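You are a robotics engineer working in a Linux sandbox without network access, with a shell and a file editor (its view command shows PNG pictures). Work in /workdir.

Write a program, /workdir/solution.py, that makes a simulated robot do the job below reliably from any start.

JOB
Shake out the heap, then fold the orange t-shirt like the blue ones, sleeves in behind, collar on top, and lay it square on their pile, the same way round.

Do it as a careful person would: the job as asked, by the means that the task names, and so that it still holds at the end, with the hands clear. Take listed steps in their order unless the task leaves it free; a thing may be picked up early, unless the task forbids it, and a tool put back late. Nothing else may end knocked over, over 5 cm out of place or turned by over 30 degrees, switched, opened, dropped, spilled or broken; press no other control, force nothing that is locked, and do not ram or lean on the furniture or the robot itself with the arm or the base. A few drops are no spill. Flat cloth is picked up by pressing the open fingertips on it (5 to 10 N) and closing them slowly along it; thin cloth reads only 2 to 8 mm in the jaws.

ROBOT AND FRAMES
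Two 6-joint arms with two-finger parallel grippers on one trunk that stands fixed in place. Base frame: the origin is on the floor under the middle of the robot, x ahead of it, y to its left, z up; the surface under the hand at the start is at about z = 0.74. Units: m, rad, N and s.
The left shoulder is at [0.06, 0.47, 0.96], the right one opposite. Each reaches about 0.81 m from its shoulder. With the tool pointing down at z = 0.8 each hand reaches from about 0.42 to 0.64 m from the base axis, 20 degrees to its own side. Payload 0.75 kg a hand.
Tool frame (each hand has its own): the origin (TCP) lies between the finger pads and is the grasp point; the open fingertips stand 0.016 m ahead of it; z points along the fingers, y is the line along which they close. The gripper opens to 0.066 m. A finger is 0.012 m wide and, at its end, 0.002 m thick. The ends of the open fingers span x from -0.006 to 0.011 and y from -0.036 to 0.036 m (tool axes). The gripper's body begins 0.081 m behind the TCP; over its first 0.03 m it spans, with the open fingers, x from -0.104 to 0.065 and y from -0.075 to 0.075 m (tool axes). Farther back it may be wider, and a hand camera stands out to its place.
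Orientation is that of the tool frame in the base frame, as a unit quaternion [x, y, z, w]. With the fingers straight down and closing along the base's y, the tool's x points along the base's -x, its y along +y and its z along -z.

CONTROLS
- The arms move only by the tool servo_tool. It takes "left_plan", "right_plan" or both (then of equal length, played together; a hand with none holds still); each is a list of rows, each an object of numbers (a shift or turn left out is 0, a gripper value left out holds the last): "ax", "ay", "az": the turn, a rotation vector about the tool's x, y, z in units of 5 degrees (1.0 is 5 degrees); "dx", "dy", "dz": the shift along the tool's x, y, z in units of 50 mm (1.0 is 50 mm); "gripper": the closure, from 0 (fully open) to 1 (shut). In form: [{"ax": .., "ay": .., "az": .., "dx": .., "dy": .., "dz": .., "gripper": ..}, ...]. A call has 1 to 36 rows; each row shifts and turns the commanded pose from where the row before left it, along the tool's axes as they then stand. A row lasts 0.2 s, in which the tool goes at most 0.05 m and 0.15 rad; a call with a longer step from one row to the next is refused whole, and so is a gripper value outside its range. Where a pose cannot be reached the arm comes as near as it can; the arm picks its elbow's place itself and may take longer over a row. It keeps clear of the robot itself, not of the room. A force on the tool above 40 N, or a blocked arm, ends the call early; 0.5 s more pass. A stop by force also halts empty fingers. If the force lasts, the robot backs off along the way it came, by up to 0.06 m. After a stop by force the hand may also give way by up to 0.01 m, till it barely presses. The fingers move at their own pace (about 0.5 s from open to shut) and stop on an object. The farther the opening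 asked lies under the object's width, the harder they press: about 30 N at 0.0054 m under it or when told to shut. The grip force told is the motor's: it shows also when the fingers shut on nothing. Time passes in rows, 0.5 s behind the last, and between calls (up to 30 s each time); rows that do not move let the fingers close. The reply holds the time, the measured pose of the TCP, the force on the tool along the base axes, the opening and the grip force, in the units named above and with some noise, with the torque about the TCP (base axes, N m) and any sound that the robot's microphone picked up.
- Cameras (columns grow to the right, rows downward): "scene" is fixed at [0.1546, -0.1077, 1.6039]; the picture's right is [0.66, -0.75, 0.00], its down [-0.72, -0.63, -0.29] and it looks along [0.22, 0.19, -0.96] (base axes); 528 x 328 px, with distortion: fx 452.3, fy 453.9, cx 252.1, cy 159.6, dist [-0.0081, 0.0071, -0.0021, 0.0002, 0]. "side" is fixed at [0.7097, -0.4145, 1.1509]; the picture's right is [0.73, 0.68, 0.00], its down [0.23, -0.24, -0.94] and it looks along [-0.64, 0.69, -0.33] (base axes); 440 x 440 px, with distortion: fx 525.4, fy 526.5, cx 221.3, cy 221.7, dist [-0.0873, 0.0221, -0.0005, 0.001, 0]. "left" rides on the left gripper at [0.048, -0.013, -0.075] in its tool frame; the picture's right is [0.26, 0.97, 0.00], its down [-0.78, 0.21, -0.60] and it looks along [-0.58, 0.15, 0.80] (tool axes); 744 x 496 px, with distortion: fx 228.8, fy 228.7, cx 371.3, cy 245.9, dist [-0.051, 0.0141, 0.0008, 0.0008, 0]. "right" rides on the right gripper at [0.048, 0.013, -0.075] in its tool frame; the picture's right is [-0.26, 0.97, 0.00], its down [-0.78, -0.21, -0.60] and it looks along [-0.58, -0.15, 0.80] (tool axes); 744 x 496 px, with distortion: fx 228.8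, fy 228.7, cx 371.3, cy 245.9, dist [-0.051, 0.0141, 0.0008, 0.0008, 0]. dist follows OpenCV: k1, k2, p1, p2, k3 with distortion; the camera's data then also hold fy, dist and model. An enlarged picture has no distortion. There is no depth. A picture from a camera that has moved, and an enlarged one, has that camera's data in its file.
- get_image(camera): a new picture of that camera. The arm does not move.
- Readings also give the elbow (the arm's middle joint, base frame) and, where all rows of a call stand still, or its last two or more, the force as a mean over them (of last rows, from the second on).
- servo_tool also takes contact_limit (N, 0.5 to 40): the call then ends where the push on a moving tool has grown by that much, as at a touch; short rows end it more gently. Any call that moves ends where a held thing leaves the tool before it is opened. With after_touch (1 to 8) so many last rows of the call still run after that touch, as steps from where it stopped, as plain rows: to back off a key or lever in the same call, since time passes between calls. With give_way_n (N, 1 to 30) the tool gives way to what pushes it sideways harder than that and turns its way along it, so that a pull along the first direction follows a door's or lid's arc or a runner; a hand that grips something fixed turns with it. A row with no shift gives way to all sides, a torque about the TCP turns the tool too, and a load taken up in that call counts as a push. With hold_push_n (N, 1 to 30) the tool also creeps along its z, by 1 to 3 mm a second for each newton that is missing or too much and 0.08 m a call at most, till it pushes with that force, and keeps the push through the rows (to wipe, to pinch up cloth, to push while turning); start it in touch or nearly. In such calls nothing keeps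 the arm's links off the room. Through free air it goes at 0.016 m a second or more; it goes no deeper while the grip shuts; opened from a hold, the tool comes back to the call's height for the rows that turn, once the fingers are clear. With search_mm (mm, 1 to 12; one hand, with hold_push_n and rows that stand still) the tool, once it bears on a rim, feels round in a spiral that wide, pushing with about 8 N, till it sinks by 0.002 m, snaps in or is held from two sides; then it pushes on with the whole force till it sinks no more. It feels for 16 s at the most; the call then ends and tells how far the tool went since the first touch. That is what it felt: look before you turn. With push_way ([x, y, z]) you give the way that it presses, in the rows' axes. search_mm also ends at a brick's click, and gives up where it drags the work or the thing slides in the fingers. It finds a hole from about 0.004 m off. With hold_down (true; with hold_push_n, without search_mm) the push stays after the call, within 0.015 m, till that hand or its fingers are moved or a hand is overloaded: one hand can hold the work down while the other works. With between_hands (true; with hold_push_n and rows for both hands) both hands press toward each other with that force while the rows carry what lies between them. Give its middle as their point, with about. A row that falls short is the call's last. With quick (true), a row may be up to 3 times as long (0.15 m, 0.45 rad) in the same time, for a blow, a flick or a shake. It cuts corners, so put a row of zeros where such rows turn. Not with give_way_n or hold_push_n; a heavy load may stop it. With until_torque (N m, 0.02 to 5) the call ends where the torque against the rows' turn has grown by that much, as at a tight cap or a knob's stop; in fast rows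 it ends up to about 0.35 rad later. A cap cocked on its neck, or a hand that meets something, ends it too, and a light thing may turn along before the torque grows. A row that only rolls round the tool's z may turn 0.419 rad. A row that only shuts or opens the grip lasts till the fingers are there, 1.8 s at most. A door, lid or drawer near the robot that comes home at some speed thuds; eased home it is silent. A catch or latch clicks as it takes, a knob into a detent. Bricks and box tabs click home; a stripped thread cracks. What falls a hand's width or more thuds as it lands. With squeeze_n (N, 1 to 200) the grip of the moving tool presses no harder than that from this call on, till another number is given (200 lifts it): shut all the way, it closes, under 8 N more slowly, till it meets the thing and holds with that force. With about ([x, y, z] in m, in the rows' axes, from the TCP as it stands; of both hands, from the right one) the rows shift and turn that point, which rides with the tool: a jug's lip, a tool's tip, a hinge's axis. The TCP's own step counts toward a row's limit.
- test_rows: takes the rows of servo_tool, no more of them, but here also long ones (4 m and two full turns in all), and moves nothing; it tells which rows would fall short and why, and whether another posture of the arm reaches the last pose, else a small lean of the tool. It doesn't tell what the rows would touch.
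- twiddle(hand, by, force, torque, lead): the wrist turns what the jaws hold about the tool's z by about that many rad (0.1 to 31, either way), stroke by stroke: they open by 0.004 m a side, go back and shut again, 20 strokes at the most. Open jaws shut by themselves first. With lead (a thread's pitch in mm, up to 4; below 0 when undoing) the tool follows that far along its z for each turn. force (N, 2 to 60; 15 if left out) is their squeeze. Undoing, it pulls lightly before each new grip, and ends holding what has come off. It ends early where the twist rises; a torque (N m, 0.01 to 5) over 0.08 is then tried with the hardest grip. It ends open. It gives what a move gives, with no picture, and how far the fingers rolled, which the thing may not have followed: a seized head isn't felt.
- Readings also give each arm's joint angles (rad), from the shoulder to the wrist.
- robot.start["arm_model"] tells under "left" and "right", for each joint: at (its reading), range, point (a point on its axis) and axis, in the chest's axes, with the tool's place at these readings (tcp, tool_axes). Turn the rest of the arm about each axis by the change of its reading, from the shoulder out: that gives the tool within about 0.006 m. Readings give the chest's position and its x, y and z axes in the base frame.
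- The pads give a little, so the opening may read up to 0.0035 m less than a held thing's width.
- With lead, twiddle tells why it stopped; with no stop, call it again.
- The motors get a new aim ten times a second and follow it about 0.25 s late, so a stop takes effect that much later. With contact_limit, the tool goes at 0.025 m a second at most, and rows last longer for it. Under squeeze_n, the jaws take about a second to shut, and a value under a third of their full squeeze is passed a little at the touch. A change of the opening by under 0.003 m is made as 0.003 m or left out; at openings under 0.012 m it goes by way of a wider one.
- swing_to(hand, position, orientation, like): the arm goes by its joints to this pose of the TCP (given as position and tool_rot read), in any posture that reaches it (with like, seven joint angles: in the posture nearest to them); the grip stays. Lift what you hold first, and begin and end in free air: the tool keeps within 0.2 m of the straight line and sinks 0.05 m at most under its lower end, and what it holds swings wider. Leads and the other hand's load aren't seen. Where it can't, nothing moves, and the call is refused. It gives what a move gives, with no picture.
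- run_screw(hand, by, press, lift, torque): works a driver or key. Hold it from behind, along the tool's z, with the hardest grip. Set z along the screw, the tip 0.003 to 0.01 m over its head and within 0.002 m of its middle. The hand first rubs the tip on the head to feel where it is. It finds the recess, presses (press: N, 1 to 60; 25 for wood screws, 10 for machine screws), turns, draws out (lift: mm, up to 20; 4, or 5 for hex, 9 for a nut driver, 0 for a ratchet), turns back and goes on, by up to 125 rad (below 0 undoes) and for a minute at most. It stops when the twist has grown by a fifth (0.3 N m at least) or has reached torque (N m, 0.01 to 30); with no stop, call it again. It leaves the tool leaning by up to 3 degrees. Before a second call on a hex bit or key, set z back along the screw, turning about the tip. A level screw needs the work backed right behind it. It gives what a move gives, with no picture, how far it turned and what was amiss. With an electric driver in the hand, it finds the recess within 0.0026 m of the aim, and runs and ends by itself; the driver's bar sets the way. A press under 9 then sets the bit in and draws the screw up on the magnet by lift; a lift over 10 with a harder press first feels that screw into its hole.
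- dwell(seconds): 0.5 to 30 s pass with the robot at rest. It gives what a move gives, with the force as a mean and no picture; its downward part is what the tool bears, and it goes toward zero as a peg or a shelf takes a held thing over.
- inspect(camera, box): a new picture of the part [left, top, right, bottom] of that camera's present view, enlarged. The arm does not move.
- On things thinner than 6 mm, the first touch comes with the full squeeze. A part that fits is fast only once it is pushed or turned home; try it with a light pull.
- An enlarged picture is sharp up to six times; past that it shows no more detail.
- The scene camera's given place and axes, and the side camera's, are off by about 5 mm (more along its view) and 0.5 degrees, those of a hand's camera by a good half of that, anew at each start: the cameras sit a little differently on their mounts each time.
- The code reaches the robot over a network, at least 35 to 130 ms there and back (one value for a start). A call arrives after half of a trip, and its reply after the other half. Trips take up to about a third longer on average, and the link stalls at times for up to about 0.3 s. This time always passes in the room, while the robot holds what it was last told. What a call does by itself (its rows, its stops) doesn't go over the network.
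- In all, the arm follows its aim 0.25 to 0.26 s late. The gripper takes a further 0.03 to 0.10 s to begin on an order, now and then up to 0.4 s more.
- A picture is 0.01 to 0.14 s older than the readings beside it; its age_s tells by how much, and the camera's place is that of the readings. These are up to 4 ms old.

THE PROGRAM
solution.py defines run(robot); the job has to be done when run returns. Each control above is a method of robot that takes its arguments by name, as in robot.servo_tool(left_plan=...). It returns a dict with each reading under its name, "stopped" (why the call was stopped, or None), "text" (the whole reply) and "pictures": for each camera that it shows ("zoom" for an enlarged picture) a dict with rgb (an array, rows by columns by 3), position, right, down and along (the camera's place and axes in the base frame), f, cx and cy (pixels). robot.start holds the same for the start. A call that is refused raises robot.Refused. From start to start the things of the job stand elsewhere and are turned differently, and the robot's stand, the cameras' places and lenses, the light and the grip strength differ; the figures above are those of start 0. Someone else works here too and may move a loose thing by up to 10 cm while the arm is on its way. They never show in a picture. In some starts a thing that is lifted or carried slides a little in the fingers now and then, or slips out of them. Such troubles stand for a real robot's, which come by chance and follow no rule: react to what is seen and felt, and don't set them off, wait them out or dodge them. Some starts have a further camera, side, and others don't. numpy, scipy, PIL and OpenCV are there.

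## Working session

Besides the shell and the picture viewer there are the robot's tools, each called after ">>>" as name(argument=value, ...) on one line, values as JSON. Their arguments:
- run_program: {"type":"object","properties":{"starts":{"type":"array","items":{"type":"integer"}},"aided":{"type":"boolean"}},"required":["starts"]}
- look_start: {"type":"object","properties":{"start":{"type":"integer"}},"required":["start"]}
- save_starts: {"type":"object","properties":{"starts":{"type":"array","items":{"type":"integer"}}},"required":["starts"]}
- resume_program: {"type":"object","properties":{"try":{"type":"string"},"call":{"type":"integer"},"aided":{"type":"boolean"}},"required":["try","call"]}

Start 0 reads:
time: 0.0
left_position: [0.3783, 0.1779, 1.0021]
left_tool_rot: [0.001, 1.0, 0.008, -0.008]
left_ft_force: [-0.8, 0.1, 0.4]
left_torque: [0.02, 0.06, -0.03]
left_opening: 0.0659
left_finger_force: 0.2
left_joint angles: [0.742, 0.272, 0.0, 1.403, 0.0, 1.489, 0.74]
left_elbow: [0.1622, 0.3769, 1.233]
right_position: [0.3246, -0.1388, 1.0437]
right_tool_rot: [-0.002, 1.0, -0.009, -0.007]
right_ft_force: [0.0, -1.5, -0.1]
right_torque: [0.0, -0.04, 0.0]
right_opening: 0.0659
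right_finger_force: 0.0
right_joint angles: [0.897, 0.237, 0.0, 1.312, 0.0, 1.614, 0.892]
right_elbow: [0.14, -0.3699, 1.237]
chest position: [-0.0001, -0.0, 0.96]
chest axes: [[1.0, 0.0, 0.0], [0.0, 1.0, 0.0], [0.0, 0.0, 1.0]]
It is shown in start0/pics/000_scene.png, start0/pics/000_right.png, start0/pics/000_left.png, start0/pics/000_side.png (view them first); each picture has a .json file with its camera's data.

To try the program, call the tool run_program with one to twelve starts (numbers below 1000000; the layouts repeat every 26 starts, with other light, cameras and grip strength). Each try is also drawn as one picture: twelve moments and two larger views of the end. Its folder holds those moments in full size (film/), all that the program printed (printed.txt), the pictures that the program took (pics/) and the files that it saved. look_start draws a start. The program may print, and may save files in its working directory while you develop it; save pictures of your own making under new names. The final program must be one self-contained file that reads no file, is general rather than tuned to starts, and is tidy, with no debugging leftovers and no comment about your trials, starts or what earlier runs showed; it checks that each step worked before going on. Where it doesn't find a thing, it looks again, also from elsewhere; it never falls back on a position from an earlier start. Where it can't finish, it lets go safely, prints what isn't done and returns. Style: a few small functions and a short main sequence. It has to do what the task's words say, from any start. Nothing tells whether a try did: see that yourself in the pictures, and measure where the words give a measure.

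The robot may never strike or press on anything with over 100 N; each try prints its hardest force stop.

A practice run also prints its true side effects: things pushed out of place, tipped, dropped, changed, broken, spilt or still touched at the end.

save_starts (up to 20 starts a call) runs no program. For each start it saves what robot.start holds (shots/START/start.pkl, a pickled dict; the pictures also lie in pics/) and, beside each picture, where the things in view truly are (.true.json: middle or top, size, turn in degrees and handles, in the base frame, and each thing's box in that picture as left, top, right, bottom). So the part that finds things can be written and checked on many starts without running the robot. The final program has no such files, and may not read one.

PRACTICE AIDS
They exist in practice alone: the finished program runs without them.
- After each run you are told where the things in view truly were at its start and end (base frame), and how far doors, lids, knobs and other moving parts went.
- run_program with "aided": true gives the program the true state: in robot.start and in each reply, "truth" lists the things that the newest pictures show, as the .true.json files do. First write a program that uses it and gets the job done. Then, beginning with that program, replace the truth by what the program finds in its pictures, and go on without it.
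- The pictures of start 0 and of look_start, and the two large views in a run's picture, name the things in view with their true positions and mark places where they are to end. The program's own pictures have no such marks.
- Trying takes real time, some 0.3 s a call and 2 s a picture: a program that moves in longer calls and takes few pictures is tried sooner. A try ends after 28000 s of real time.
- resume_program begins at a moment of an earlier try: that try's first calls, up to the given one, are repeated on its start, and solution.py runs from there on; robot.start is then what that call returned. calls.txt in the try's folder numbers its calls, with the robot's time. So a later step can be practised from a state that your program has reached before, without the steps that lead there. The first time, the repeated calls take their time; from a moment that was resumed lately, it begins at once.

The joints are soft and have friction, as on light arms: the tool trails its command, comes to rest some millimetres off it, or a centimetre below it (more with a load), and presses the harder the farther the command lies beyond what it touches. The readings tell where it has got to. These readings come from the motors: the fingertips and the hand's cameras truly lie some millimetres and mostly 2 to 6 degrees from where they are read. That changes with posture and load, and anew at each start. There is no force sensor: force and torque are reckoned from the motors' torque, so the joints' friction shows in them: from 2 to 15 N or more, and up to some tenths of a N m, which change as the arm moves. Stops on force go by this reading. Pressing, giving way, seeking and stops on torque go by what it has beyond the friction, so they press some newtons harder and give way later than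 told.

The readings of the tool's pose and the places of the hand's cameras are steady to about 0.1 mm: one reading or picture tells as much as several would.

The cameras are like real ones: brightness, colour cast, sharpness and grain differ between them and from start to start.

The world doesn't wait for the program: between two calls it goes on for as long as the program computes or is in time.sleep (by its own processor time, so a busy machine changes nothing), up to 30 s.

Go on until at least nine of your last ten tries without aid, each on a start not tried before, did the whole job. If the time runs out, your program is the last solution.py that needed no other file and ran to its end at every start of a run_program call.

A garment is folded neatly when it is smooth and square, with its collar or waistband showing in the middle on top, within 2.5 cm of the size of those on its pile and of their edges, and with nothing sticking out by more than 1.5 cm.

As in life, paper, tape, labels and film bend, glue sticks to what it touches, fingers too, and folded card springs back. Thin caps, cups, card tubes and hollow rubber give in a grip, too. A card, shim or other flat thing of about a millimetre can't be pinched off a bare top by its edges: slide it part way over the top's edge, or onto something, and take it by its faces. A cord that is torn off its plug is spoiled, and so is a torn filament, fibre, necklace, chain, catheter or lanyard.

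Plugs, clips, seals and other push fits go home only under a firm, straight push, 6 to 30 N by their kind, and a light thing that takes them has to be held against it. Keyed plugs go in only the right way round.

```bash
cd /workdir; ls -laR . | head -50; nproc; free -g; python3 -c "import numpy, scipy, cv2, PIL; print(numpy.__version__, scipy.__version__, cv2.__version__, PIL.__version__)"; cat start0/pics/*.json
```

```text
.:
total 16
drwxr-xr-x  4 agent agent 4096 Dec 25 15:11 .
drwxr-xr-x 22 root  root  4096 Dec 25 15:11 ..
drwxr-xr-x  2 agent agent 4096 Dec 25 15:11 pics
drwxr-xr-x  3 agent agent 4096 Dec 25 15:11 start0

./pics:
total 8
drwxr-xr-x 2 agent agent 4096 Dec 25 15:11 .
drwxr-xr-x 4 agent agent 4096 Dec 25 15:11 ..

./start0:
total 12
drwxr-xr-x 3 agent agent 4096 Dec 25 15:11 .
drwxr-xr-x 4 agent agent 4096 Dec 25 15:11 ..
drwxr-xr-x 2 agent agent 4096 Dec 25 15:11 pics

./start0/pics:
total 1476
drwxr-xr-x 2 agent agent   4096 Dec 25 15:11 .
drwxr-xr-x 3 agent agent   4096 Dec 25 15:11 ..
-rw-r--r-- 1 agent agent    273 Jan  1  1970 000_left.json
-rw-r--r-- 1 agent agent 488804 Jan  1  1970 000_left.png
-rw-r--r-- 1 agent agent    277 Jan  1  1970 000_right.json
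-rw-r--r-- 1 agent agent 475699 Jan  1  1970 000_right.png
-rw-r--r-- 1 agent agent    277 Jan  1  1970 000_scene.json
-rw-r--r-- 1 agent agent 232324 Jan  1  1970 000_scene.png
-rw-r--r-- 1 agent agent    276 Jan  1  1970 000_side.json
-rw-r--r-- 1 agent agent 280825 Jan  1  1970 000_side.png
2
               total        used        free      shared  buff/cache   available
Mem:               3           0           3           0           0           3
Swap:              0           0           0
2.3.5 1.16.1 4.12.0 12.3.0
{"position": [0.3318, 0.1646, 1.0778], "right": [-0.2535, 0.9672, 0.0187], "down": [0.7851, 0.1945, 0.5879], "along": [0.565, 0.1638, -0.8087], "f": 228.8, "cx": 371.3, "cy": 245.9, "fy": 228.7, "dist": [-0.051, 0.0141, 0.0008, 0.0008, 0], "model": "radial", "age_s": 0.02}{"position": [0.2777, -0.1251, 1.1178], "right": [0.2527, 0.9674, -0.0205], "down": [0.7847, -0.1924, 0.5892], "along": [0.5661, -0.165, -0.8077], "f": 228.8, "cx": 371.3, "cy": 245.9, "fy": 228.7, "dist": [-0.051, 0.0141, 0.0008, 0.0008, 0], "model": "radial", "age_s": 0.042}{"position": [0.1546, -0.1077, 1.6039], "right": [0.6614, -0.7501, 0.0], "down": [-0.7177, -0.6328, -0.2907], "along": [0.218, 0.1922, -0.9568], "f": 452.3, "cx": 252.1, "cy": 159.6, "fy": 453.9, "dist": [-0.0081, 0.0071, -0.0021, 0.0002, 0], "model": "radial", "age_s": 0.013}{"position": [0.7097, -0.4145, 1.1509], "right": [0.7332, 0.6801, 0.0], "down": [0.2257, -0.2433, -0.9433], "along": [-0.6415, 0.6916, -0.3318], "f": 525.4, "cx": 221.3, "cy": 221.7, "fy": 526.5, "dist": [-0.0873, 0.0221, -0.0005, 0.001, 0], "model": "radial", "age_s": 0.037}
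```

View /workdir/start0/pics/000_scene.png

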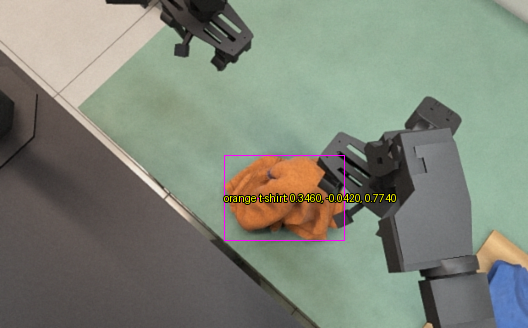

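View /workdir/start0/pics/000_right.png

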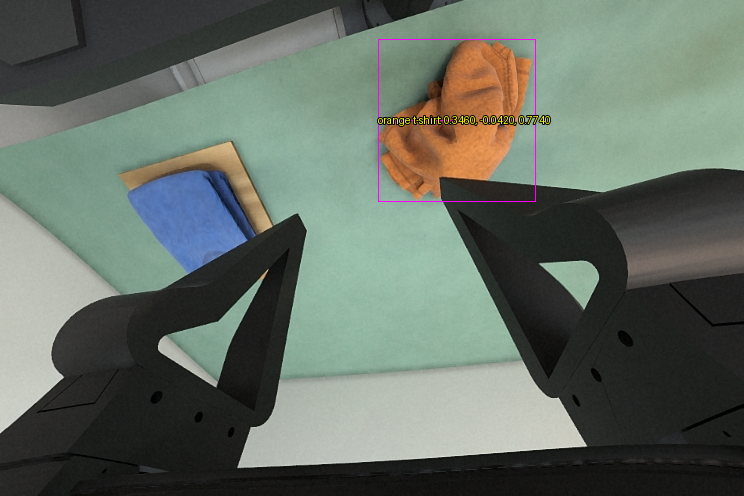

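View /workdir/start0/pics/000_left.png

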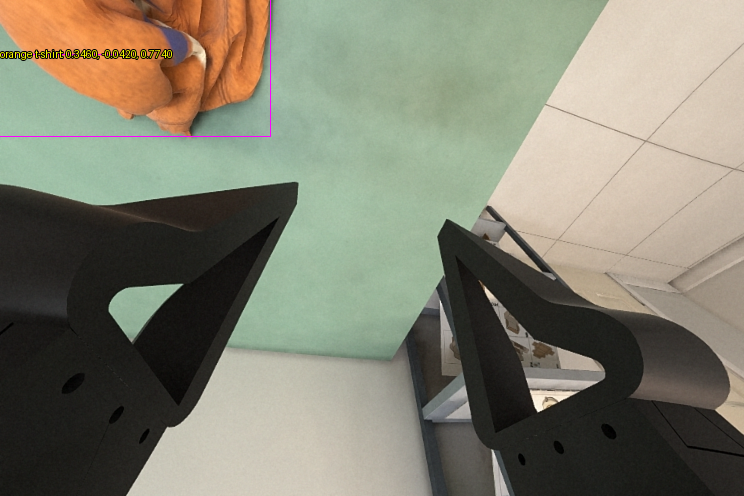

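View /workdir/start0/pics/000_side.png

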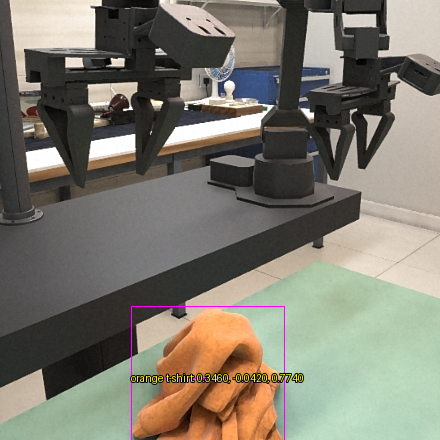

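>>> save_starts(starts=[0,1,2,3,4,5,6,7,8,9,10,11,12,13,14,15,16,17,18,19])

```text
shots/0: start.pkl, pics/000_scene.true.json, pics/000_right.true.json, pics/000_left.true.json, pics/000_side.true.json
shots/1: start.pkl, pics/000_scene.true.json, pics/000_right.true.json, pics/000_left.true.json, pics/000_side.true.json
shots/2: start.pkl, pics/000_scene.true.json, pics/000_right.true.json, pics/000_left.true.json, pics/000_side.true.json
shots/3: start.pkl, pics/000_scene.true.json, pics/000_right.true.json, pics/000_left.true.json, pics/000_side.true.json
shots/4: start.pkl, pics/000_scene.true.json, pics/000_right.true.json, pics/000_left.true.json, pics/000_side.true.json
shots/5: start.pkl, pics/000_scene.true.json, pics/000_right.true.json, pics/000_left.true.json, pics/000_side.true.json
shots/6: start.pkl, pics/000_scene.true.json, pics/000_right.true.json, pics/000_left.true.json, pics/000_side.true.json
shots/7: start.pkl, pics/000_scene.true.json, pics/000_right.true.json, pics/000_left.true.json, pics/000_side.true.json
shots/8: start.pkl, pics/000_scene.true.json, pics/000_right.true.json, pics/000_left.true.json, pics/000_side.true.json
shots/9: start.pkl, pics/000_scene.true.json, pics/000_right.true.json, pics/000_left.true.json, pics/000_side.true.json
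shots/10: start.pkl, pics/000_scene.true.json, pics/000_right.true.json, pics/000_left.true.json, pics/000_side.true.json
shots/11: start.pkl, pics/000_scene.true.json, pics/000_right.true.json, pics/000_left.true.json, pics/000_side.true.json
shots/12: start.pkl, pics/000_scene.true.json, pics/000_right.true.json, pics/000_left.true.json, pics/000_side.true.json
shots/13: start.pkl, pics/000_scene.true.json, pics/000_right.true.json, pics/000_left.true.json, pics/000_side.true.json
shots/14: start.pkl, pics/000_scene.true.json, pics/000_right.true.json, pics/000_left.true.json, pics/000_side.true.json
shots/15: start.pkl, pics/000_scene.true.json, pics/000_right.true.json, pics/000_left.true.json, pics/000_side.true.json
shots/16: start.pkl, pics/000_scene.true.json, pics/000_right.true.json, pics/000_left.true.json, pics/000_side.true.json
shots/17: start.pkl, pics/000_scene.true.json, pics/000_right.true.json, pics/000_left.true.json, pics/000_side.true.json
shots/18: start.pkl, pics/000_scene.true.json, pics/000_right.true.json, pics/000_left.true.json, pics/000_side.true.json
shots/19: start.pkl, pics/000_scene.true.json, pics/000_right.true.json, pics/000_left.true.json, pics/000_side.true.json
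```

>>> save_starts(starts=[20,21,22,23,24,25])

```text
shots/20: start.pkl, pics/000_scene.true.json, pics/000_right.true.json, pics/000_left.true.json, pics/000_side.true.json
shots/21: start.pkl, pics/000_scene.true.json, pics/000_right.true.json, pics/000_left.true.json, pics/000_side.true.json
shots/22: start.pkl, pics/000_scene.true.json, pics/000_right.true.json, pics/000_left.true.json, pics/000_side.true.json
shots/23: start.pkl, pics/000_scene.true.json, pics/000_right.true.json, pics/000_left.true.json, pics/000_side.true.json
shots/24: start.pkl, pics/000_scene.true.json, pics/000_right.true.json, pics/000_left.true.json, pics/000_side.true.json
shots/25: start.pkl, pics/000_scene.true.json, pics/000_right.true.json, pics/000_left.true.json, pics/000_side.true.json
```

```bash
cd /workdir; cat shots/0/pics/000_right.true.json; echo; python3 -c "
import pickle,json
s=pickle.load(open('shots/0/start.pkl','rb'))
for k,v in s.items():
    if k=='pictures':
        for c,p in v.items(): print(c,{a:(b if a!='rgb' else b.shape) for a,b in p.items()})
    else: print(k,repr(v)[:2500])
"; pip list 2>/dev/null | head -60; which gcc g++ cc clang
```

```text
{"time_s": 0.0, "things": [{"name": "orange t-shirt", "centre": [0.346, -0.042, 0.774], "corners": [[0.24, -0.015, 0.753], [0.328, -0.15, 0.749], [0.446, -0.074, 0.742], [0.278, 0.066, 0.745]], "top_z": 0.86, "own_corners": [[0.277, -0.037, 0.742], [0.333, -0.042, 0.741], [0.367, -0.138, 0.741], [0.293, 0.044, 0.745]], "lies_open": 0.21, "neck": [0.437, -0.055, 0.742], "box": [378, 39, 535, 201]}]}
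stopped None
text 'time: 0.0\nleft_position: [0.3783, 0.1779, 1.0021]\nleft_tool_rot: [0.001, 1.0, 0.008, -0.008]\nleft_ft_force: [-0.8, 0.1, 0.4]\nleft_torque: [0.02, 0.06, -0.03]\nleft_opening: 0.0659\nleft_finger_force: 0.2\nleft_joint angles: [0.742, 0.272, 0.0, 1.403, 0.0, 1.489, 0.74]\nleft_elbow: [0.1622, 0.3769, 1.233]\nright_position: [0.3246, -0.1388, 1.0437]\nright_tool_rot: [-0.002, 1.0, -0.009, -0.007]\nright_ft_force: [0.0, -1.5, -0.1]\nright_torque: [0.0, -0.04, 0.0]\nright_opening: 0.0659\nright_finger_force: 0.0\nright_joint angles: [0.897, 0.237, 0.0, 1.312, 0.0, 1.614, 0.892]\nright_elbow: [0.14, -0.3699, 1.237]\nchest position: [-0.0001, -0.0, 0.96]\nchest axes: [[1.0, 0.0, 0.0], [0.0, 1.0, 0.0], [0.0, 0.0, 1.0]]'
time 0.0
left_position [0.3783, 0.1779, 1.0021]
left_tool_rot [0.001, 1.0, 0.008, -0.008]
left_ft_force [-0.8, 0.1, 0.4]
left_torque [0.02, 0.06, -0.03]
left_opening 0.0659
left_finger_force 0.2
left_joint angles [0.742, 0.272, 0.0, 1.403, 0.0, 1.489, 0.74]
left_elbow [0.1622, 0.3769, 1.233]
right_position [0.3246, -0.1388, 1.0437]
right_tool_rot [-0.002, 1.0, -0.009, -0.007]
right_ft_force [0.0, -1.5, -0.1]
right_torque [0.0, -0.04, 0.0]
right_opening 0.0659
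right_finger_force 0.0
right_joint angles [0.897, 0.237, 0.0, 1.312, 0.0, 1.614, 0.892]
right_elbow [0.14, -0.3699, 1.237]
chest position [-0.0001, -0.0, 0.96]
chest axes [[1.0, 0.0, 0.0], [0.0, 1.0, 0.0], [0.0, 0.0, 1.0]]
scene {'position': array([ 0.1546, -0.1077,  1.6039]), 'right': array([ 0.6614, -0.7501,  0.    ]), 'down': array([-0.7177, -0.6328, -0.2907]), 'along': array([ 0.218 ,  0.1922, -0.9568]), 'f': 452.3, 'cx': 252.1, 'cy': 159.6, 'fy': 453.9, 'dist': array([-0.0081,  0.0071, -0.0021,  0.0002,  0.    ]), 'model': 'radial', 'age_s': 0.013, 'rgb': (328, 528, 3)}
right {'position': array([ 0.2777, -0.1251,  1.1178]), 'right': array([ 0.2527,  0.9674, -0.0205]), 'down': array([ 0.7847, -0.1924,  0.5892]), 'along': array([ 0.5661, -0.165 , -0.8077]), 'f': 228.8, 'cx': 371.3, 'cy': 245.9, 'fy': 228.7, 'dist': array([-0.051 ,  0.0141,  0.0008,  0.0008,  0.    ]), 'model': 'radial', 'age_s': 0.042, 'rgb': (496, 744, 3)}
left {'position': array([0.3318, 0.1646, 1.0778]), 'right': array([-0.2535,  0.9672,  0.0187]), 'down': array([0.7851, 0.1945, 0.5879]), 'along': array([ 0.565 ,  0.1638, -0.8087]), 'f': 228.8, 'cx': 371.3, 'cy': 245.9, 'fy': 228.7, 'dist': array([-0.051 ,  0.0141,  0.0008,  0.0008,  0.    ]), 'model': 'radial', 'age_s': 0.02, 'rgb': (496, 744, 3)}
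side {'position': array([ 0.7097, -0.4145,  1.1509]), 'right': array([0.7332, 0.6801, 0.    ]), 'down': array([ 0.2257, -0.2433, -0.9433]), 'along': array([-0.6415,  0.6916, -0.3318]), 'f': 525.4, 'cx': 221.3, 'cy': 221.7, 'fy': 526.5, 'dist': array([-0.0873,  0.0221, -0.0005,  0.001 ,  0.    ]), 'model': 'radial', 'age_s': 0.037, 'rgb': (440, 440, 3)}
arm_model {'left': {'at': [0.74246, 0.27175, 0.0, 1.40359, -0.00017, 1.48824, 0.73967], 'range': [[-3.05433, 3.05433], [-1.81514, 1.22173], [0.0, 0.0], [0.03491, 3.10669], [-3.05433, 3.05433], [-1.8326, 2.19911], [-3.05433, 3.05433]], 'point': [[0.06, 0.47, -0.048], [0.06, 0.47, 0.0], [0.06, 0.47, 0.0], [0.1616, 0.3768, 0.273], [0.3081, 0.2423, 0.2522], [0.3814, 0.1751, 0.2418], [0.3798, 0.1766, 0.137]], 'axis': [[0.0, 0.0, -1.0], [0.6761, 0.7368, 0.0], [0.0, 0.0, 0.0], [0.6761, 0.7368, 0.0], [-0.7328, 0.6724, 0.1042], [0.6761, 0.7368, 0.0002], [0.016, -0.0149, 0.9998]], 'slides': [False, False, False, False, False, False, False], 'tcp': [0.3783, 0.178, 0.0421], 'tool_axes': [[-0.9999, 0.002, 0.0152], [0.0022, 0.9999, 0.0149], [-0.0152, 0.0149, -0.9998]]}, 'right': {'at': [0.8964, 0.23824, 0.0, 1.31319, 0.00052, 1.61356, 0.89204], 'range': [[-3.05433, 3.05433], [-1.81514, 1.22173], [0.0, 0.0], [0.03491, 3.10669], [-3.05433, 3.05433], [-1.8326, 2.19911], [-3.05433, 3.05433]], 'point': [[0.06, -0.47, -0.0481], [0.06, -0.47, 0.0], [0.06, -0.47, 0.0], [0.1403, -0.3695, 0.2775], [0.2652, -0.2133, 0.2814], [0.3277, -0.1352, 0.2833], [0.3261, -0.1371, 0.1786]], 'axis': [[0.0, 0.0, 1.0], [-0.781, 0.6245, 0.0], [0.0, 0.0, 0.0], [-0.781, 0.6245, 0.0], [0.6244, 0.7809, 0.0194], [-0.781, 0.6245, 0.0006], [-0.015, -0.0178, -0.9997]], 'slides': [False, False, False, False, False, False, False], 'tcp': [0.3247, -0.1388, 0.0836], 'tool_axes':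 [[-0.9999, -0.0034, 0.0143], [-0.0036, 0.9998, -0.0178], [-0.0142, -0.0178, -0.9997]]}}which: no gcc in (/usr/local/sbin:/usr/local/bin:/usr/sbin:/usr/bin:/sbin:/bin)
which: no g++ in (/usr/local/sbin:/usr/local/bin:/usr/sbin:/usr/bin:/sbin:/bin)
which: no cc in (/usr/local/sbin:/usr/local/bin:/usr/sbin:/usr/bin:/sbin:/bin)
which: no clang in (/usr/local/sbin:/usr/local/bin:/usr/sbin:/usr/bin:/sbin:/bin)
```

```bash
cd /workdir; python3 -c "
import pickle,json,numpy as np,cv2
ims=[]
for i in range(26):
    s=pickle.load(open(f'shots/{i}/start.pkl','rb'))
    p=s['pictures']['scene']
    im=p['rgb'][:,:,::-1].copy()
    print(i,list(s['pictures']),im.shape,np.round(p['position'],2),np.round(p['along'],2),np.round(p['right'],2),round(p['f']))
    im=cv2.resize(im,(396,246))
    cv2.putText(im,str(i),(5,20),0,0.7,(0,0,255),2)
    ims.append(im)
ims+= [np.zeros_like(ims[0])]*4
cv2.imwrite('m_scene.png',np.vstack([np.hstack(ims[r*5:r*5+5]) for r in range(6)]))
"
```

```text
0 ['scene', 'right', 'left', 'side'] (328, 528, 3) [ 0.15 -0.11  1.6 ] [ 0.22  0.19 -0.96] [ 0.66 -0.75  0.  ] 452
1 ['scene', 'right', 'left', 'side'] (328, 528, 3) [ 0.2  -0.02  1.61] [ 0.13  0.06 -0.99] [ 0.45 -0.89  0.  ] 452
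2 ['scene', 'right', 'left', 'side'] (328, 528, 3) [ 0.11 -0.2   1.65] [ 0.21 -0.   -0.98] [-0.02 -1.    0.  ] 452
3 ['scene', 'right', 'left', 'side'] (328, 528, 3) [0.2  0.21 1.66] [ 0.16 -0.11 -0.98] [-0.55 -0.83  0.  ] 452
4 ['scene', 'right', 'left', 'side'] (328, 528, 3) [0.11 0.2  1.58] [ 0.34 -0.24 -0.91] [-0.57 -0.82  0.  ] 452
5 ['scene', 'right', 'left', 'side'] (328, 528, 3) [ 0.04 -0.1   1.56] [ 0.36  0.22 -0.91] [ 0.52 -0.86  0.  ] 452
6 ['scene', 'right', 'left', 'side'] (328, 528, 3) [ 0.09 -0.17  1.56] [ 0.35  0.31 -0.88] [ 0.67 -0.74  0.  ] 452
7 ['scene', 'right', 'left', 'side'] (328, 528, 3) [0.28 0.01 1.61] [ 0.08 -0.03 -1.  ] [-0.37 -0.93  0.  ] 452
8 ['scene', 'right', 'left', 'side'] (328, 528, 3) [ 0.1  -0.06  1.6 ] [ 0.24 -0.07 -0.97] [-0.26 -0.96  0.  ] 452
9 ['scene', 'right', 'left', 'side'] (328, 528, 3) [ 0.13 -0.    1.61] [ 0.25  0.   -0.97] [ 0.01 -1.    0.  ] 452
10 ['scene', 'right', 'left', 'side'] (328, 528, 3) [0.12 0.07 1.63] [ 0.17  0.01 -0.98] [ 0.04 -1.    0.  ] 452
11 ['scene', 'right', 'left', 'side'] (328, 528, 3) [-0.   -0.13  1.59] [ 0.39 -0.   -0.92] [-0. -1.  0.] 452
12 ['scene', 'right', 'left', 'side'] (328, 528, 3) [ 0.1  -0.17  1.62] [ 0.23 -0.   -0.97] [-0.02 -1.    0.  ] 452
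13 ['scene', 'right', 'left', 'side'] (328, 528, 3) [ 0.34 -0.1   1.62] [-0.11  0.1  -0.99] [0.7  0.72 0.  ] 452
14 ['scene', 'right', 'left', 'side'] (328, 528, 3) [ 0.08 -0.11  1.57] [ 0.35  0.2  -0.92] [ 0.49 -0.87  0.  ] 452
15 ['scene', 'right', 'left', 'side'] (328, 528, 3) [ 0.42 -0.16  1.59] [-0.17  0.25 -0.95] [0.84 0.55 0.  ] 452
16 ['scene', 'right', 'left', 'side'] (328, 528, 3) [0.06 0.08 1.58] [ 0.36 -0.13 -0.92] [-0.33 -0.94  0.  ] 452
17 ['scene', 'right', 'left', 'side'] (328, 528, 3) [0.07 0.23 1.65] [ 0.3  -0.02 -0.95] [-0.07 -1.    0.  ] 452
18 ['scene', 'right', 'left', 'side'] (328, 528, 3) [ 0.09 -0.02  1.6 ] [ 0.25 -0.   -0.97] [-0.01 -1.    0.  ] 452
19 ['scene', 'right', 'left', 'side'] (328, 528, 3) [ 0.   -0.04  1.57] [ 0.46  0.07 -0.89] [ 0.16 -0.99  0.  ] 452
20 ['scene', 'right', 'left', 'side'] (328, 528, 3) [ 0.12 -0.08  1.6 ] [ 0.28  0.01 -0.96] [ 0.03 -1.    0.  ] 452
21 ['scene', 'right', 'left', 'side'] (328, 528, 3) [0.17 0.03 1.6 ] [ 0.21 -0.19 -0.96] [-0.66 -0.75  0.  ] 452
22 ['scene', 'right', 'left', 'side'] (328, 528, 3) [0.35 0.01 1.62] [-0.15  0.04 -0.99] [0.26 0.97 0.  ] 452
23 ['scene', 'right', 'left', 'side'] (328, 528, 3) [0.13 0.05 1.59] [ 0.22 -0.04 -0.98] [-0.16 -0.99  0.  ] 452
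24 ['scene', 'right', 'left', 'side'] (328, 528, 3) [ 0.11 -0.    1.58] [ 0.38 -0.   -0.93] [-0.01 -1.    0.  ] 452
25 ['scene', 'right', 'left', 'side'] (328, 528, 3) [0.33 0.06 1.61] [-0.1  -0.09 -0.99] [-0.65  0.76  0.  ] 452
```

View /workdir/m_scene.png

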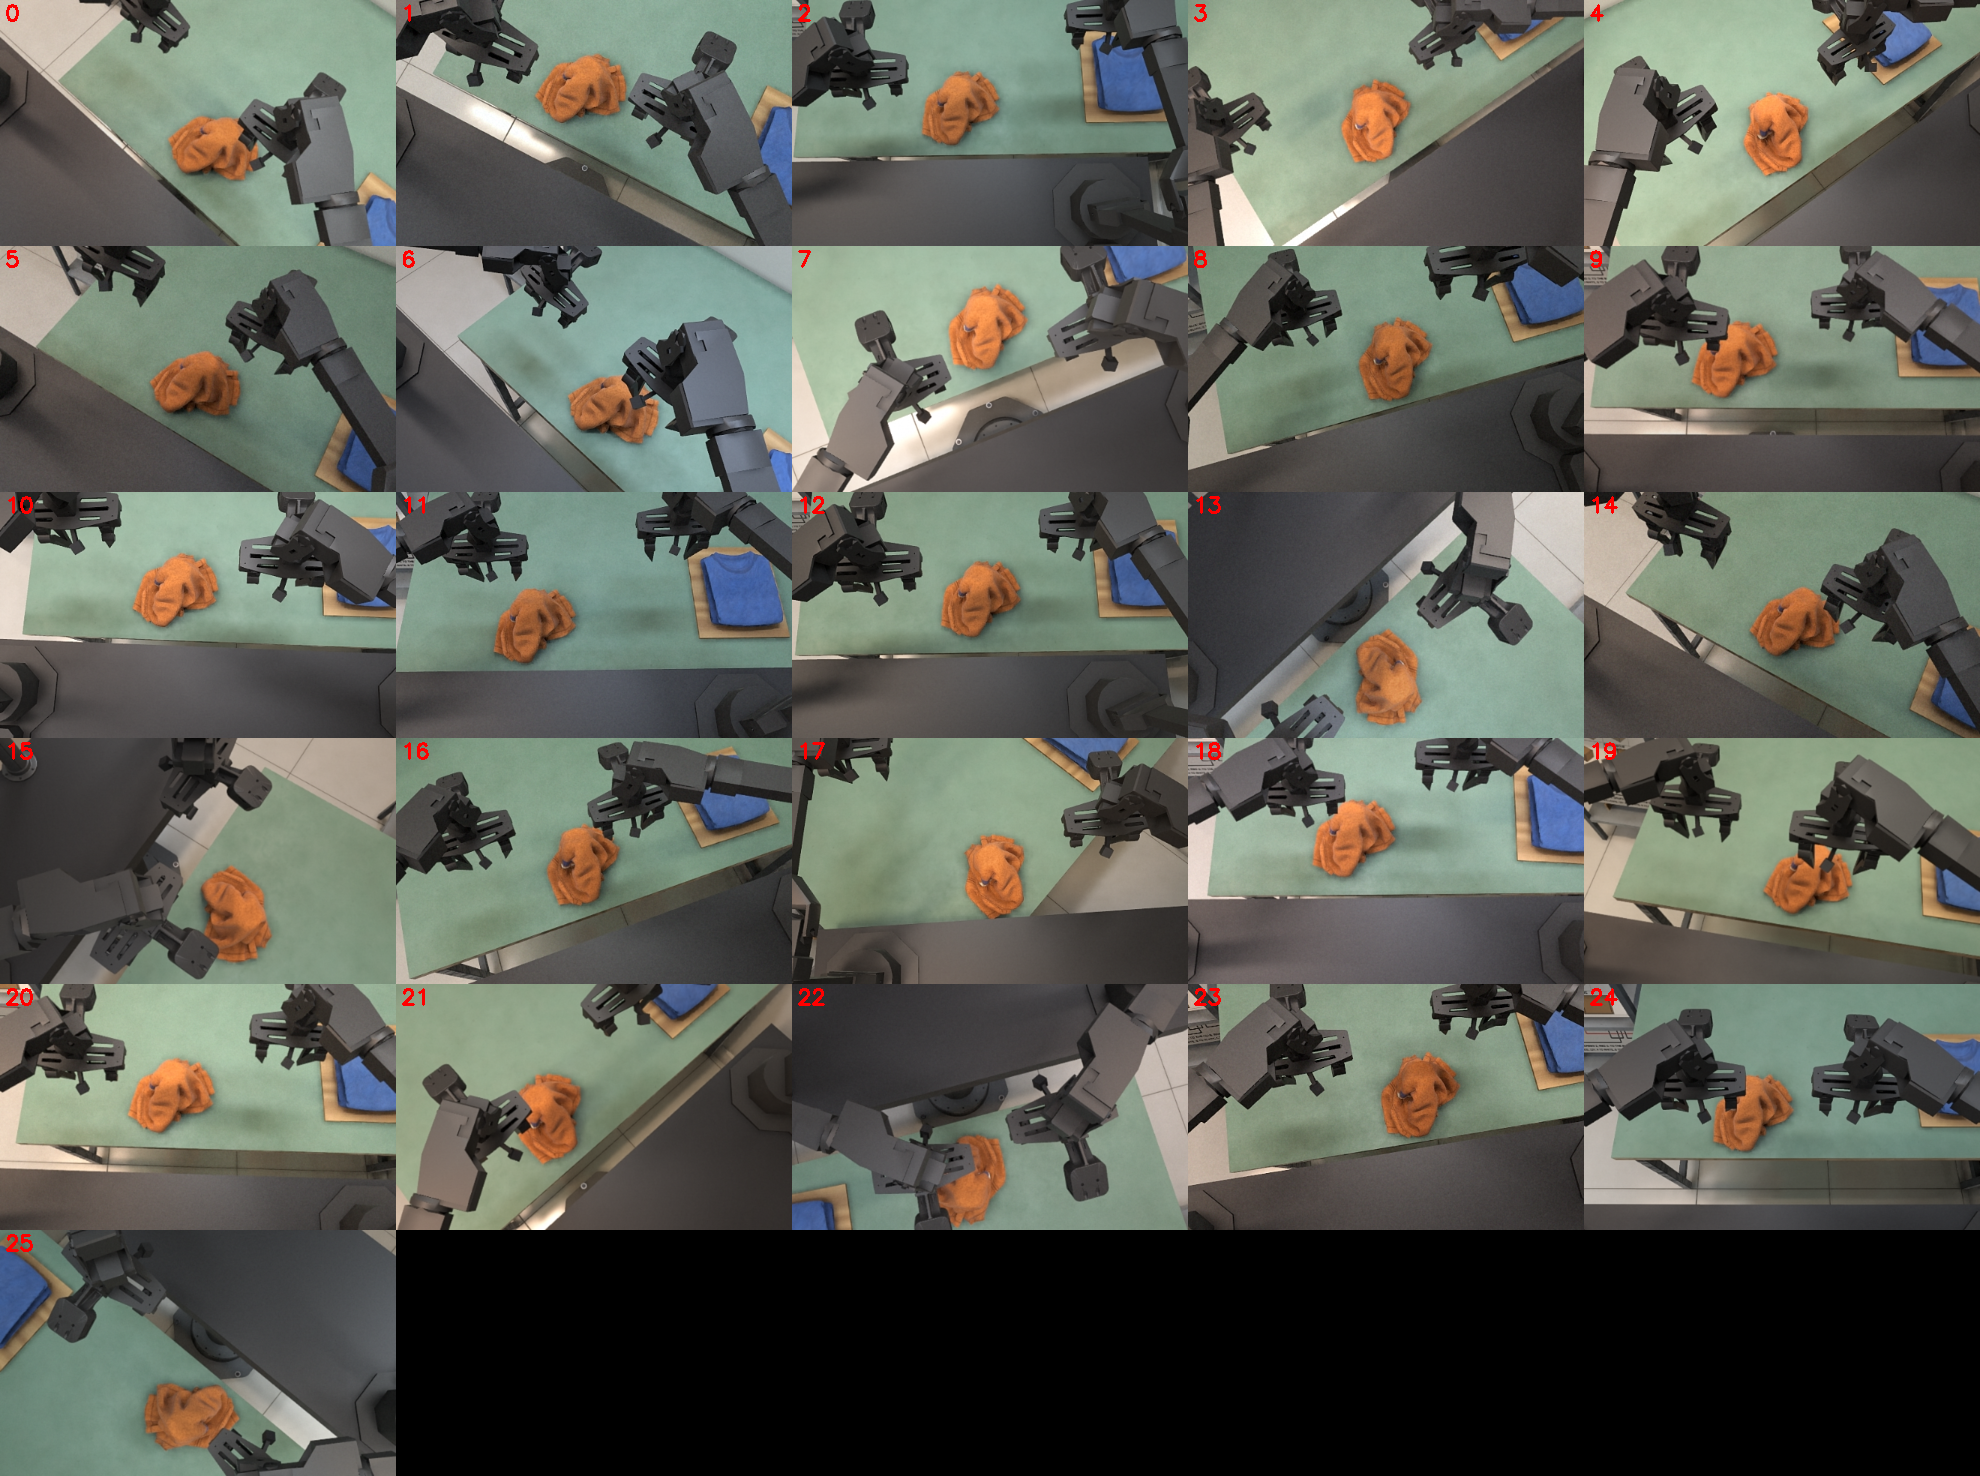

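>>> look_start(start=11)

```text
time: 0.0
left_position: [0.3486, 0.0512, 0.9754]
left_tool_rot: [0.004, 1.0, 0.009, -0.007]
left_ft_force: [0.5, -0.2, 0.2]
left_torque: [0.0, -0.02, 0.0]
left_opening: 0.066
left_finger_force: 0.0
left_joint angles: [0.967, 0.574, 0.0, 1.011, 0.002, 1.58, 0.96]
left_elbow: [0.1811, 0.2949, 1.1788]
right_position: [0.3774, -0.3017, 0.999]
right_tool_rot: [-0.002, 1.0, -0.004, -0.009]
right_ft_force: [0.5, -0.1, 0.4]
right_torque: [0.01, 0.01, 0.0]
right_opening: 0.066
right_finger_force: 0.1
right_joint angles: [0.487, 0.031, 0.0, 1.738, 0.0, 1.391, 0.483]
right_elbow: [0.121, -0.4382, 1.2579]
chest position: [-0.0, -0.0, 0.9599]
chest axes: [[1.0, 0.0, 0.0], [0.0, 1.0, 0.0], [0.0, 0.0, 1.0]]
pictures: runs/003_start11/pics/000_scene.png, runs/003_start11/pics/000_right.png, runs/003_start11/pics/000_left.png, runs/003_start11/pics/000_side.png
```

```bash
cd /workdir; python3 -c "
import pickle,json,numpy as np,cv2
ims=[]
for i,box in ((11,(110,110,270,250)),(11,(380,60,528,210)),(4,(190,110,330,250))):
    s=pickle.load(open(f'shots/{i}/start.pkl','rb'))
    im=s['pictures']['scene']['rgb'][:,:,::-1][box[1]:box[3],box[0]:box[2]]
    ims.append(cv2.resize(im,(600,560),interpolation=cv2.INTER_CUBIC))
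cv2.imwrite('t.png',np.hstack(ims))
"
```

```text
(no output)
```

View /workdir/t.png

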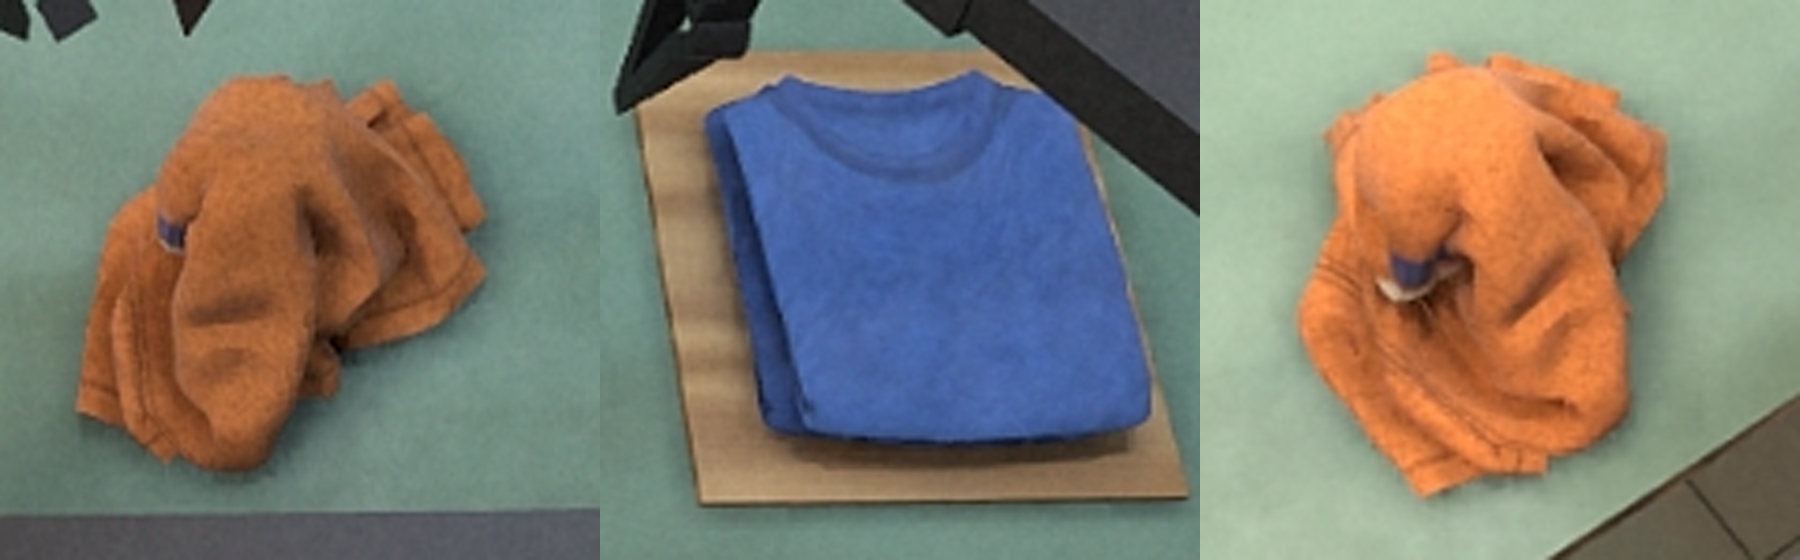

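View /workdir/runs/003_start11/pics/000_scene.png

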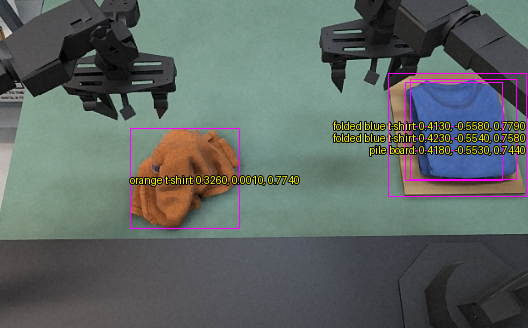

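```bash
mkdir -p /workdir/dev; cd /workdir; cat > dev/e1.py <<'EOF'
import numpy as np, time
from scipy.spatial.transform import Rotation as Rot
def pose(r,h): return np.array(r[h+'_position']), Rot.from_quat(r[h+'_tool_rot'])
def rows(p0,R0,p1,R1,n,g=None):
    out=[];p=p0.copy();R=R0
    rv=(R0.inv()*R1).as_rotvec()
    for k in range(1,n+1):
        pk=p0+(p1-p0)*k/n; Rk=R0*Rot.from_rotvec(rv*k/n)
        d=R.inv().apply(pk-p)/0.05; a=(R.inv()*Rk).as_rotvec()/np.radians(5)
        row=dict(zip(('dx','dy','dz','ax','ay','az'),map(float,[*d,*a])))
        if g is not None: row['gripper']=g
        out.append(row);p=pk;R=Rk
    return out
DOWN=Rot.from_quat([0,1,0,0])
def run(robot):
    r=robot.start
    print(r.get('truth'))
    t=time.time()
    def show(r,tag):
        print(tag,round(time.time()-t,1),r['time'],r['left_position'],r['left_tool_rot'],r['right_position'],r['right_tool_rot'],r['left_ft_force'],r['stopped'],list(r.get('pictures',{})))
    for i in range(3):
        r=robot.servo_tool(left_plan=[{}],right_plan=[{}]); show(r,'zero')
    print(r['text'])
    pl,Rl=pose(r,'left'); pr,Rr=pose(r,'right')
    r=robot.servo_tool(left_plan=rows(pl,Rl,np.array([.35,.4,1.1]),DOWN,12),right_plan=rows(pr,Rr,np.array([.35,-.4,1.1]),DOWN,12)); show(r,'away')
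    for i in range(3):
        r=robot.servo_tool(left_plan=[{}],right_plan=[{}]); show(r,'zero')
    for i in range(4):
        r=robot.servo_tool(left_plan=[{'dz':0.04}]); show(r,'2mm')
    r=robot.get_image(camera='scene'); show(r,'img'); print(r['text'], r.keys())
    r=robot.inspect(camera='scene',box=[110,110,270,250]); print(r['text'],{k:(v if k!='rgb' else v.shape) for k,v in r['pictures']['zoom'].items()})
    r=robot.inspect(camera='scene',box=[0,0,528,328]); print(r['text'],{k:(v if k!='rgb' else v.shape) for k,v in r['pictures']['zoom'].items()})
    r=robot.test_rows(left_plan=[{'dx':-10}]); print(r)
    r=robot.dwell(seconds=5); show(r,'dwell')
    pl,Rl=pose(r,'left')
    r=robot.servo_tool(left_plan=rows(pl,Rl,np.array([.33,.0,.92]),DOWN,14)); show(r,'over')
    pl,Rl=pose(r,'left')
    r=robot.servo_tool(left_plan=rows(pl,Rl,np.array([.33,.0,.80]),DOWN,6)+[{'gripper':1}]*4); show(r,'grab'); print(r['text'])
    pl,Rl=pose(r,'left')
    r=robot.servo_tool(left_plan=rows(pl,Rl,np.array([.40,.0,1.2]),DOWN,14)); show(r,'lift'); print(r['text'])
    r=robot.get_image(camera='side');r=robot.get_image(camera='right');r=robot.get_image(camera='scene'); show(r,'x')
EOF
cp dev/e1.py solution.py
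```

```text
(no output)
```

>>> run_program(starts=[11], aided=true)

```text
start 11: the program crashed; ended at 12 s after 12 calls; force stops 0; side effects: none; picture: runs/004_start11/film.png
truly, at the start (base frame, m): orange t-shirt middle [0.326, 0.001, 0.774], its own corners (two of the hem, then the upper outer ends) [[0.256, 0.001, 0.742], [0.313, 0.0, 0.741], [0.354, -0.092, 0.741], [0.265, 0.083, 0.745]], the middle of its top edge [0.418, -0.004, 0.742], 21% lying open; folded blue t-shirt middle [0.413, -0.558, 0.779], turned -89.0 degrees; folded blue t-shirt middle [0.423, -0.554, 0.758], turned -91.0 degrees; pile board middle [0.418, -0.553, 0.744], turned -90.0 degrees
truly, at the end (base frame, m): orange t-shirt middle [0.326, 0.001, 0.774], its own corners (two of the hem, then the upper outer ends) [[0.256, 0.001, 0.742], [0.313, 0.0, 0.741], [0.354, -0.092, 0.741], [0.265, 0.083, 0.745]], the middle of its top edge [0.418, -0.004, 0.742], 21% lying open; folded blue t-shirt middle [0.413, -0.558, 0.779], turned -89.0 degrees; folded blue t-shirt middle [0.423, -0.554, 0.758], turned -91.0 degrees; pile board middle [0.418, -0.553, 0.744], turned -90.0 degrees
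11, 0.002, 1.574, 0.96]
left_elbow: [0.1811, 0.2949, 1.1788]
right_position: [0.3775, -0.3017, 0.9991]
right_tool_rot: [-0.002, 1.0, -0.004, -0.009]
right_ft_force: [-1.1, -0.4, -0.9]
right_mean force: [-1.28, -0.66, -0.92]
right_torque: [0.06, -0.07, 0.0]
right_opening: 0.066
right_finger_force: 0.1
right_joint angles: [0.487, 0.031, 0.0, 1.738, 0.0, 1.393, 0.483]
right_elbow: [0.121, -0.4382, 1.2579]
left joints allow a turn about the tool's z of: [4.014, -2.094]
right joints allow a turn about the tool's z of: [2.443, -3.491]
chest position: [-0.0, -0.0, 0.9599]
chest axes: [[1.0, 0.0, 0.0], [0.0, 1.0, 0.0], [0.0, 0.0, 1.0]]
away 4.0 5.5 [0.3514, 0.4001, 1.0944] [-0.002, 1.0, -0.003, -0.009] [0.3489, -0.3982, 1.0928] [0.001, 1.0, -0.001, -0.01] [1.1, -1.1, -3.8] None []
zero 4.6 6.3 [0.3512, 0.4001, 1.0948] [-0.001, 1.0, -0.003, -0.009] [0.3488, -0.3985, 1.0948] [0.001, 1.0, 0.0, -0.005] [1.4, -1.6, -2.1] None []
zero 5.2 7.2 [0.3512, 0.4001, 1.0949] [-0.001, 1.0, -0.003, -0.009] [0.3489, -0.3985, 1.0949] [0.001, 1.0, 0.0, -0.004] [1.7, -0.1, -2.1] None []
zero 5.7 8.0 [0.3513, 0.4003, 1.0949] [-0.001, 1.0, -0.003, -0.009] [0.3489, -0.3985, 1.0951] [0.002, 1.0, 0.0, -0.004] [2.2, -1.2, -2.9] None []
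2mm 6.2 8.8 [0.3514, 0.4003, 1.0953] [0.0, 1.0, -0.004, -0.007] [0.3487, -0.3986, 1.0952] [0.002, 1.0, 0.0, -0.004] [4.7, -3.1, 0.7] None []
2mm 6.7 9.7 [0.3516, 0.4001, 1.0942] [0.0, 1.0, -0.004, -0.005] [0.3487, -0.3987, 1.0953] [0.002, 1.0, 0.0, -0.004] [6.4, -2.8, 3.7] None []
2mm 7.1 10.5 [0.3506, 0.4005, 1.0919] [0.0, 1.0, -0.004, -0.004] [0.3486, -0.3987, 1.0954] [0.002, 1.0, 0.0, -0.004] [7.0, -2.5, 3.3] None []
2mm 7.7 11.3 [0.3508, 0.4004, 1.0911] [0.0, 1.0, -0.005, -0.004] [0.3486, -0.3987, 1.0956] [0.002, 1.0, 0.0, -0.004] [6.2, -1.4, 3.1] None []
Traceback (most recent call last):
  File "solution.py", line 30, in run
    r=robot.get_image(camera='scene'); show(r,'img'); print(r['text'], r.keys())
                                       ~~~~^^^^^^^^^
  File "solution.py", line 20, in show
    print(tag,round(time.time()-t,1),r['time'],r['left_position'],r['left_tool_rot'],r['right_position'],r['right_tool_rot'],r['left_ft_force'],r['stopped'],list(r.get('pictures',{})))
                                     ~^^^^^^^^
KeyError: 'time'
```

```bash
cd /workdir; head -c 2500 runs/004_start11/printed.txt; ls runs/004_start11 runs/004_start11/*/; cat runs/004_start11/calls.txt | cut -c1-200; sed -i "s/r=robot.get_image(camera='scene'); show(r,'img');/r=robot.get_image(camera='scene');/; s/r=robot.get_image(camera='scene'); show(r,'x')/r=robot.get_image(camera='scene'); print(time.time()-t)/" dev/e1.py; cp dev/e1.py solution.py
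```

```text
[{'name': 'orange t-shirt', 'centre': [0.326, 0.001, 0.774], 'corners': [[0.218, 0.02, 0.753], [0.317, -0.108, 0.749], [0.428, -0.022, 0.742], [0.284, 0.102, 0.745]], 'top_z': 0.86, 'own_corners': [[0.256, 0.001, 0.742], [0.313, 0.0, 0.741], [0.354, -0.092, 0.741], [0.265, 0.083, 0.745]], 'lies_open': 0.21, 'neck': [0.418, -0.004, 0.742]}, {'name': 'folded blue t-shirt', 'centre': [0.413, -0.558, 0.779], 'size': [0.189, 0.229, 0.021], 'yaw': -89.0, 'tilt': 0, 'foot_top_z': [0.769, 0.79]}, {'name': 'folded blue t-shirt', 'centre': [0.423, -0.554, 0.758], 'size': [0.189, 0.229, 0.021], 'yaw': -91.0, 'tilt': 0, 'foot_top_z': [0.746, 0.77]}, {'name': 'pile board', 'centre': [0.418, -0.553, 0.744], 'size': [0.24, 0.28, 0.008], 'yaw': -90.0, 'tilt': 0, 'foot_top_z': [0.74, 0.748]}]
zero 0.7 0.8 [0.3489, 0.0505, 0.9755] [0.004, 1.0, 0.007, -0.005] [0.3774, -0.3017, 0.9991] [-0.002, 1.0, -0.004, -0.009] [3.0, -4.3, 0.7] None []
zero 1.3 1.6 [0.3489, 0.0506, 0.9755] [0.004, 1.0, 0.007, -0.005] [0.3774, -0.3017, 0.9991] [-0.002, 1.0, -0.004, -0.009] [2.5, -3.1, 0.7] None []
zero 1.9 2.5 [0.3489, 0.0506, 0.9755] [0.004, 1.0, 0.007, -0.005] [0.3775, -0.3017, 0.9991] [-0.002, 1.0, -0.004, -0.009] [1.9, -3.1, 0.6] None []
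time: 2.5
left_position: [0.3489, 0.0506, 0.9755]
left_tool_rot: [0.004, 1.0, 0.007, -0.005]
left_ft_force: [1.9, -3.1, 0.6]
left_mean force: [2.23, -3.61, 1.33]
left_torque: [0.07, 0.04, -0.01]
left_opening: 0.066
left_finger_force: 0.1
left_joint angles: [0.967, 0.574, 0.0, 1.011, 0.002, 1.574, 0.96]
left_elbow: [0.1811, 0.2949, 1.1788]
right_position: [0.3775, -0.3017, 0.9991]
right_tool_rot: [-0.002, 1.0, -0.004, -0.009]
right_ft_force: [-1.1, -0.4, -0.9]
right_mean force: [-1.28, -0.66, -0.92]
right_torque: [0.06, -0.07, 0.0]
right_opening: 0.066
right_finger_force: 0.1
right_joint angles: [0.487, 0.031, 0.0, 1.738, 0.0, 1.393, 0.483]
right_elbow: [0.121, -0.4382, 1.2579]
left joints allow a turn about the tool's z of: [4.014, -2.094]
right joints allow a turn about the tool's z of: [2.443, -3.491]
chest position: [-0.0, -0.0, 0.9599]
chest axes: [[1.0, 0.0, 0.0], [0.0, 1.0, 0.0], [0.0, 0.0, 1.0]]
away 4.0 5.5 [0.3514, 0.4001, 1.0944] [-0.002, 1.0, -0.003, -0.009] [0.3489, -0.3982, 1.0928] [0.001, 1.0, -0.001, -0.01] [1.1, -1.1, -3.8] None []
zero 4.6 6.3 [0.3512, 0.4001, 1.0948] [-0.001, 1.0, -0.003, -0.009] [0.3488, -0.3985, 1.0948] [0.001, 1.0, 0.0, -0.005] [1.4, -1.6, -2.1] None []
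zero 5.2 7.2 [0.3512, 0.4001, 1.0949] [-0.001, 1.0, -0.003, -0runs/004_start11:
calls.txt
film
film.png
pics
printed.txt
solution.py

runs/004_start11/film/:
00_0s.png
01_0s.png
02_6s.png
03_6s.png
04_6s.png
05_11s.png
06_11s.png
07_11s.png
08_11s.png
09_11s.png
10_12s.png
11_12s.png

runs/004_start11/pics/:
000_left.json
000_left.png
000_right.json
000_right.png
000_scene.json
000_scene.png
000_side.json
000_side.png
014_scene.json
014_scene.png
1 0.8 s servo_tool
2 1.6 s servo_tool
3 2.5 s servo_tool
4 5.5 s servo_tool
5 6.3 s servo_tool
6 7.2 s servo_tool
7 8.0 s servo_tool
8 8.8 s servo_tool
9 9.7 s servo_tool
10 10.5 s servo_tool
11 11.3 s servo_tool
12 11.4 s get_image
```

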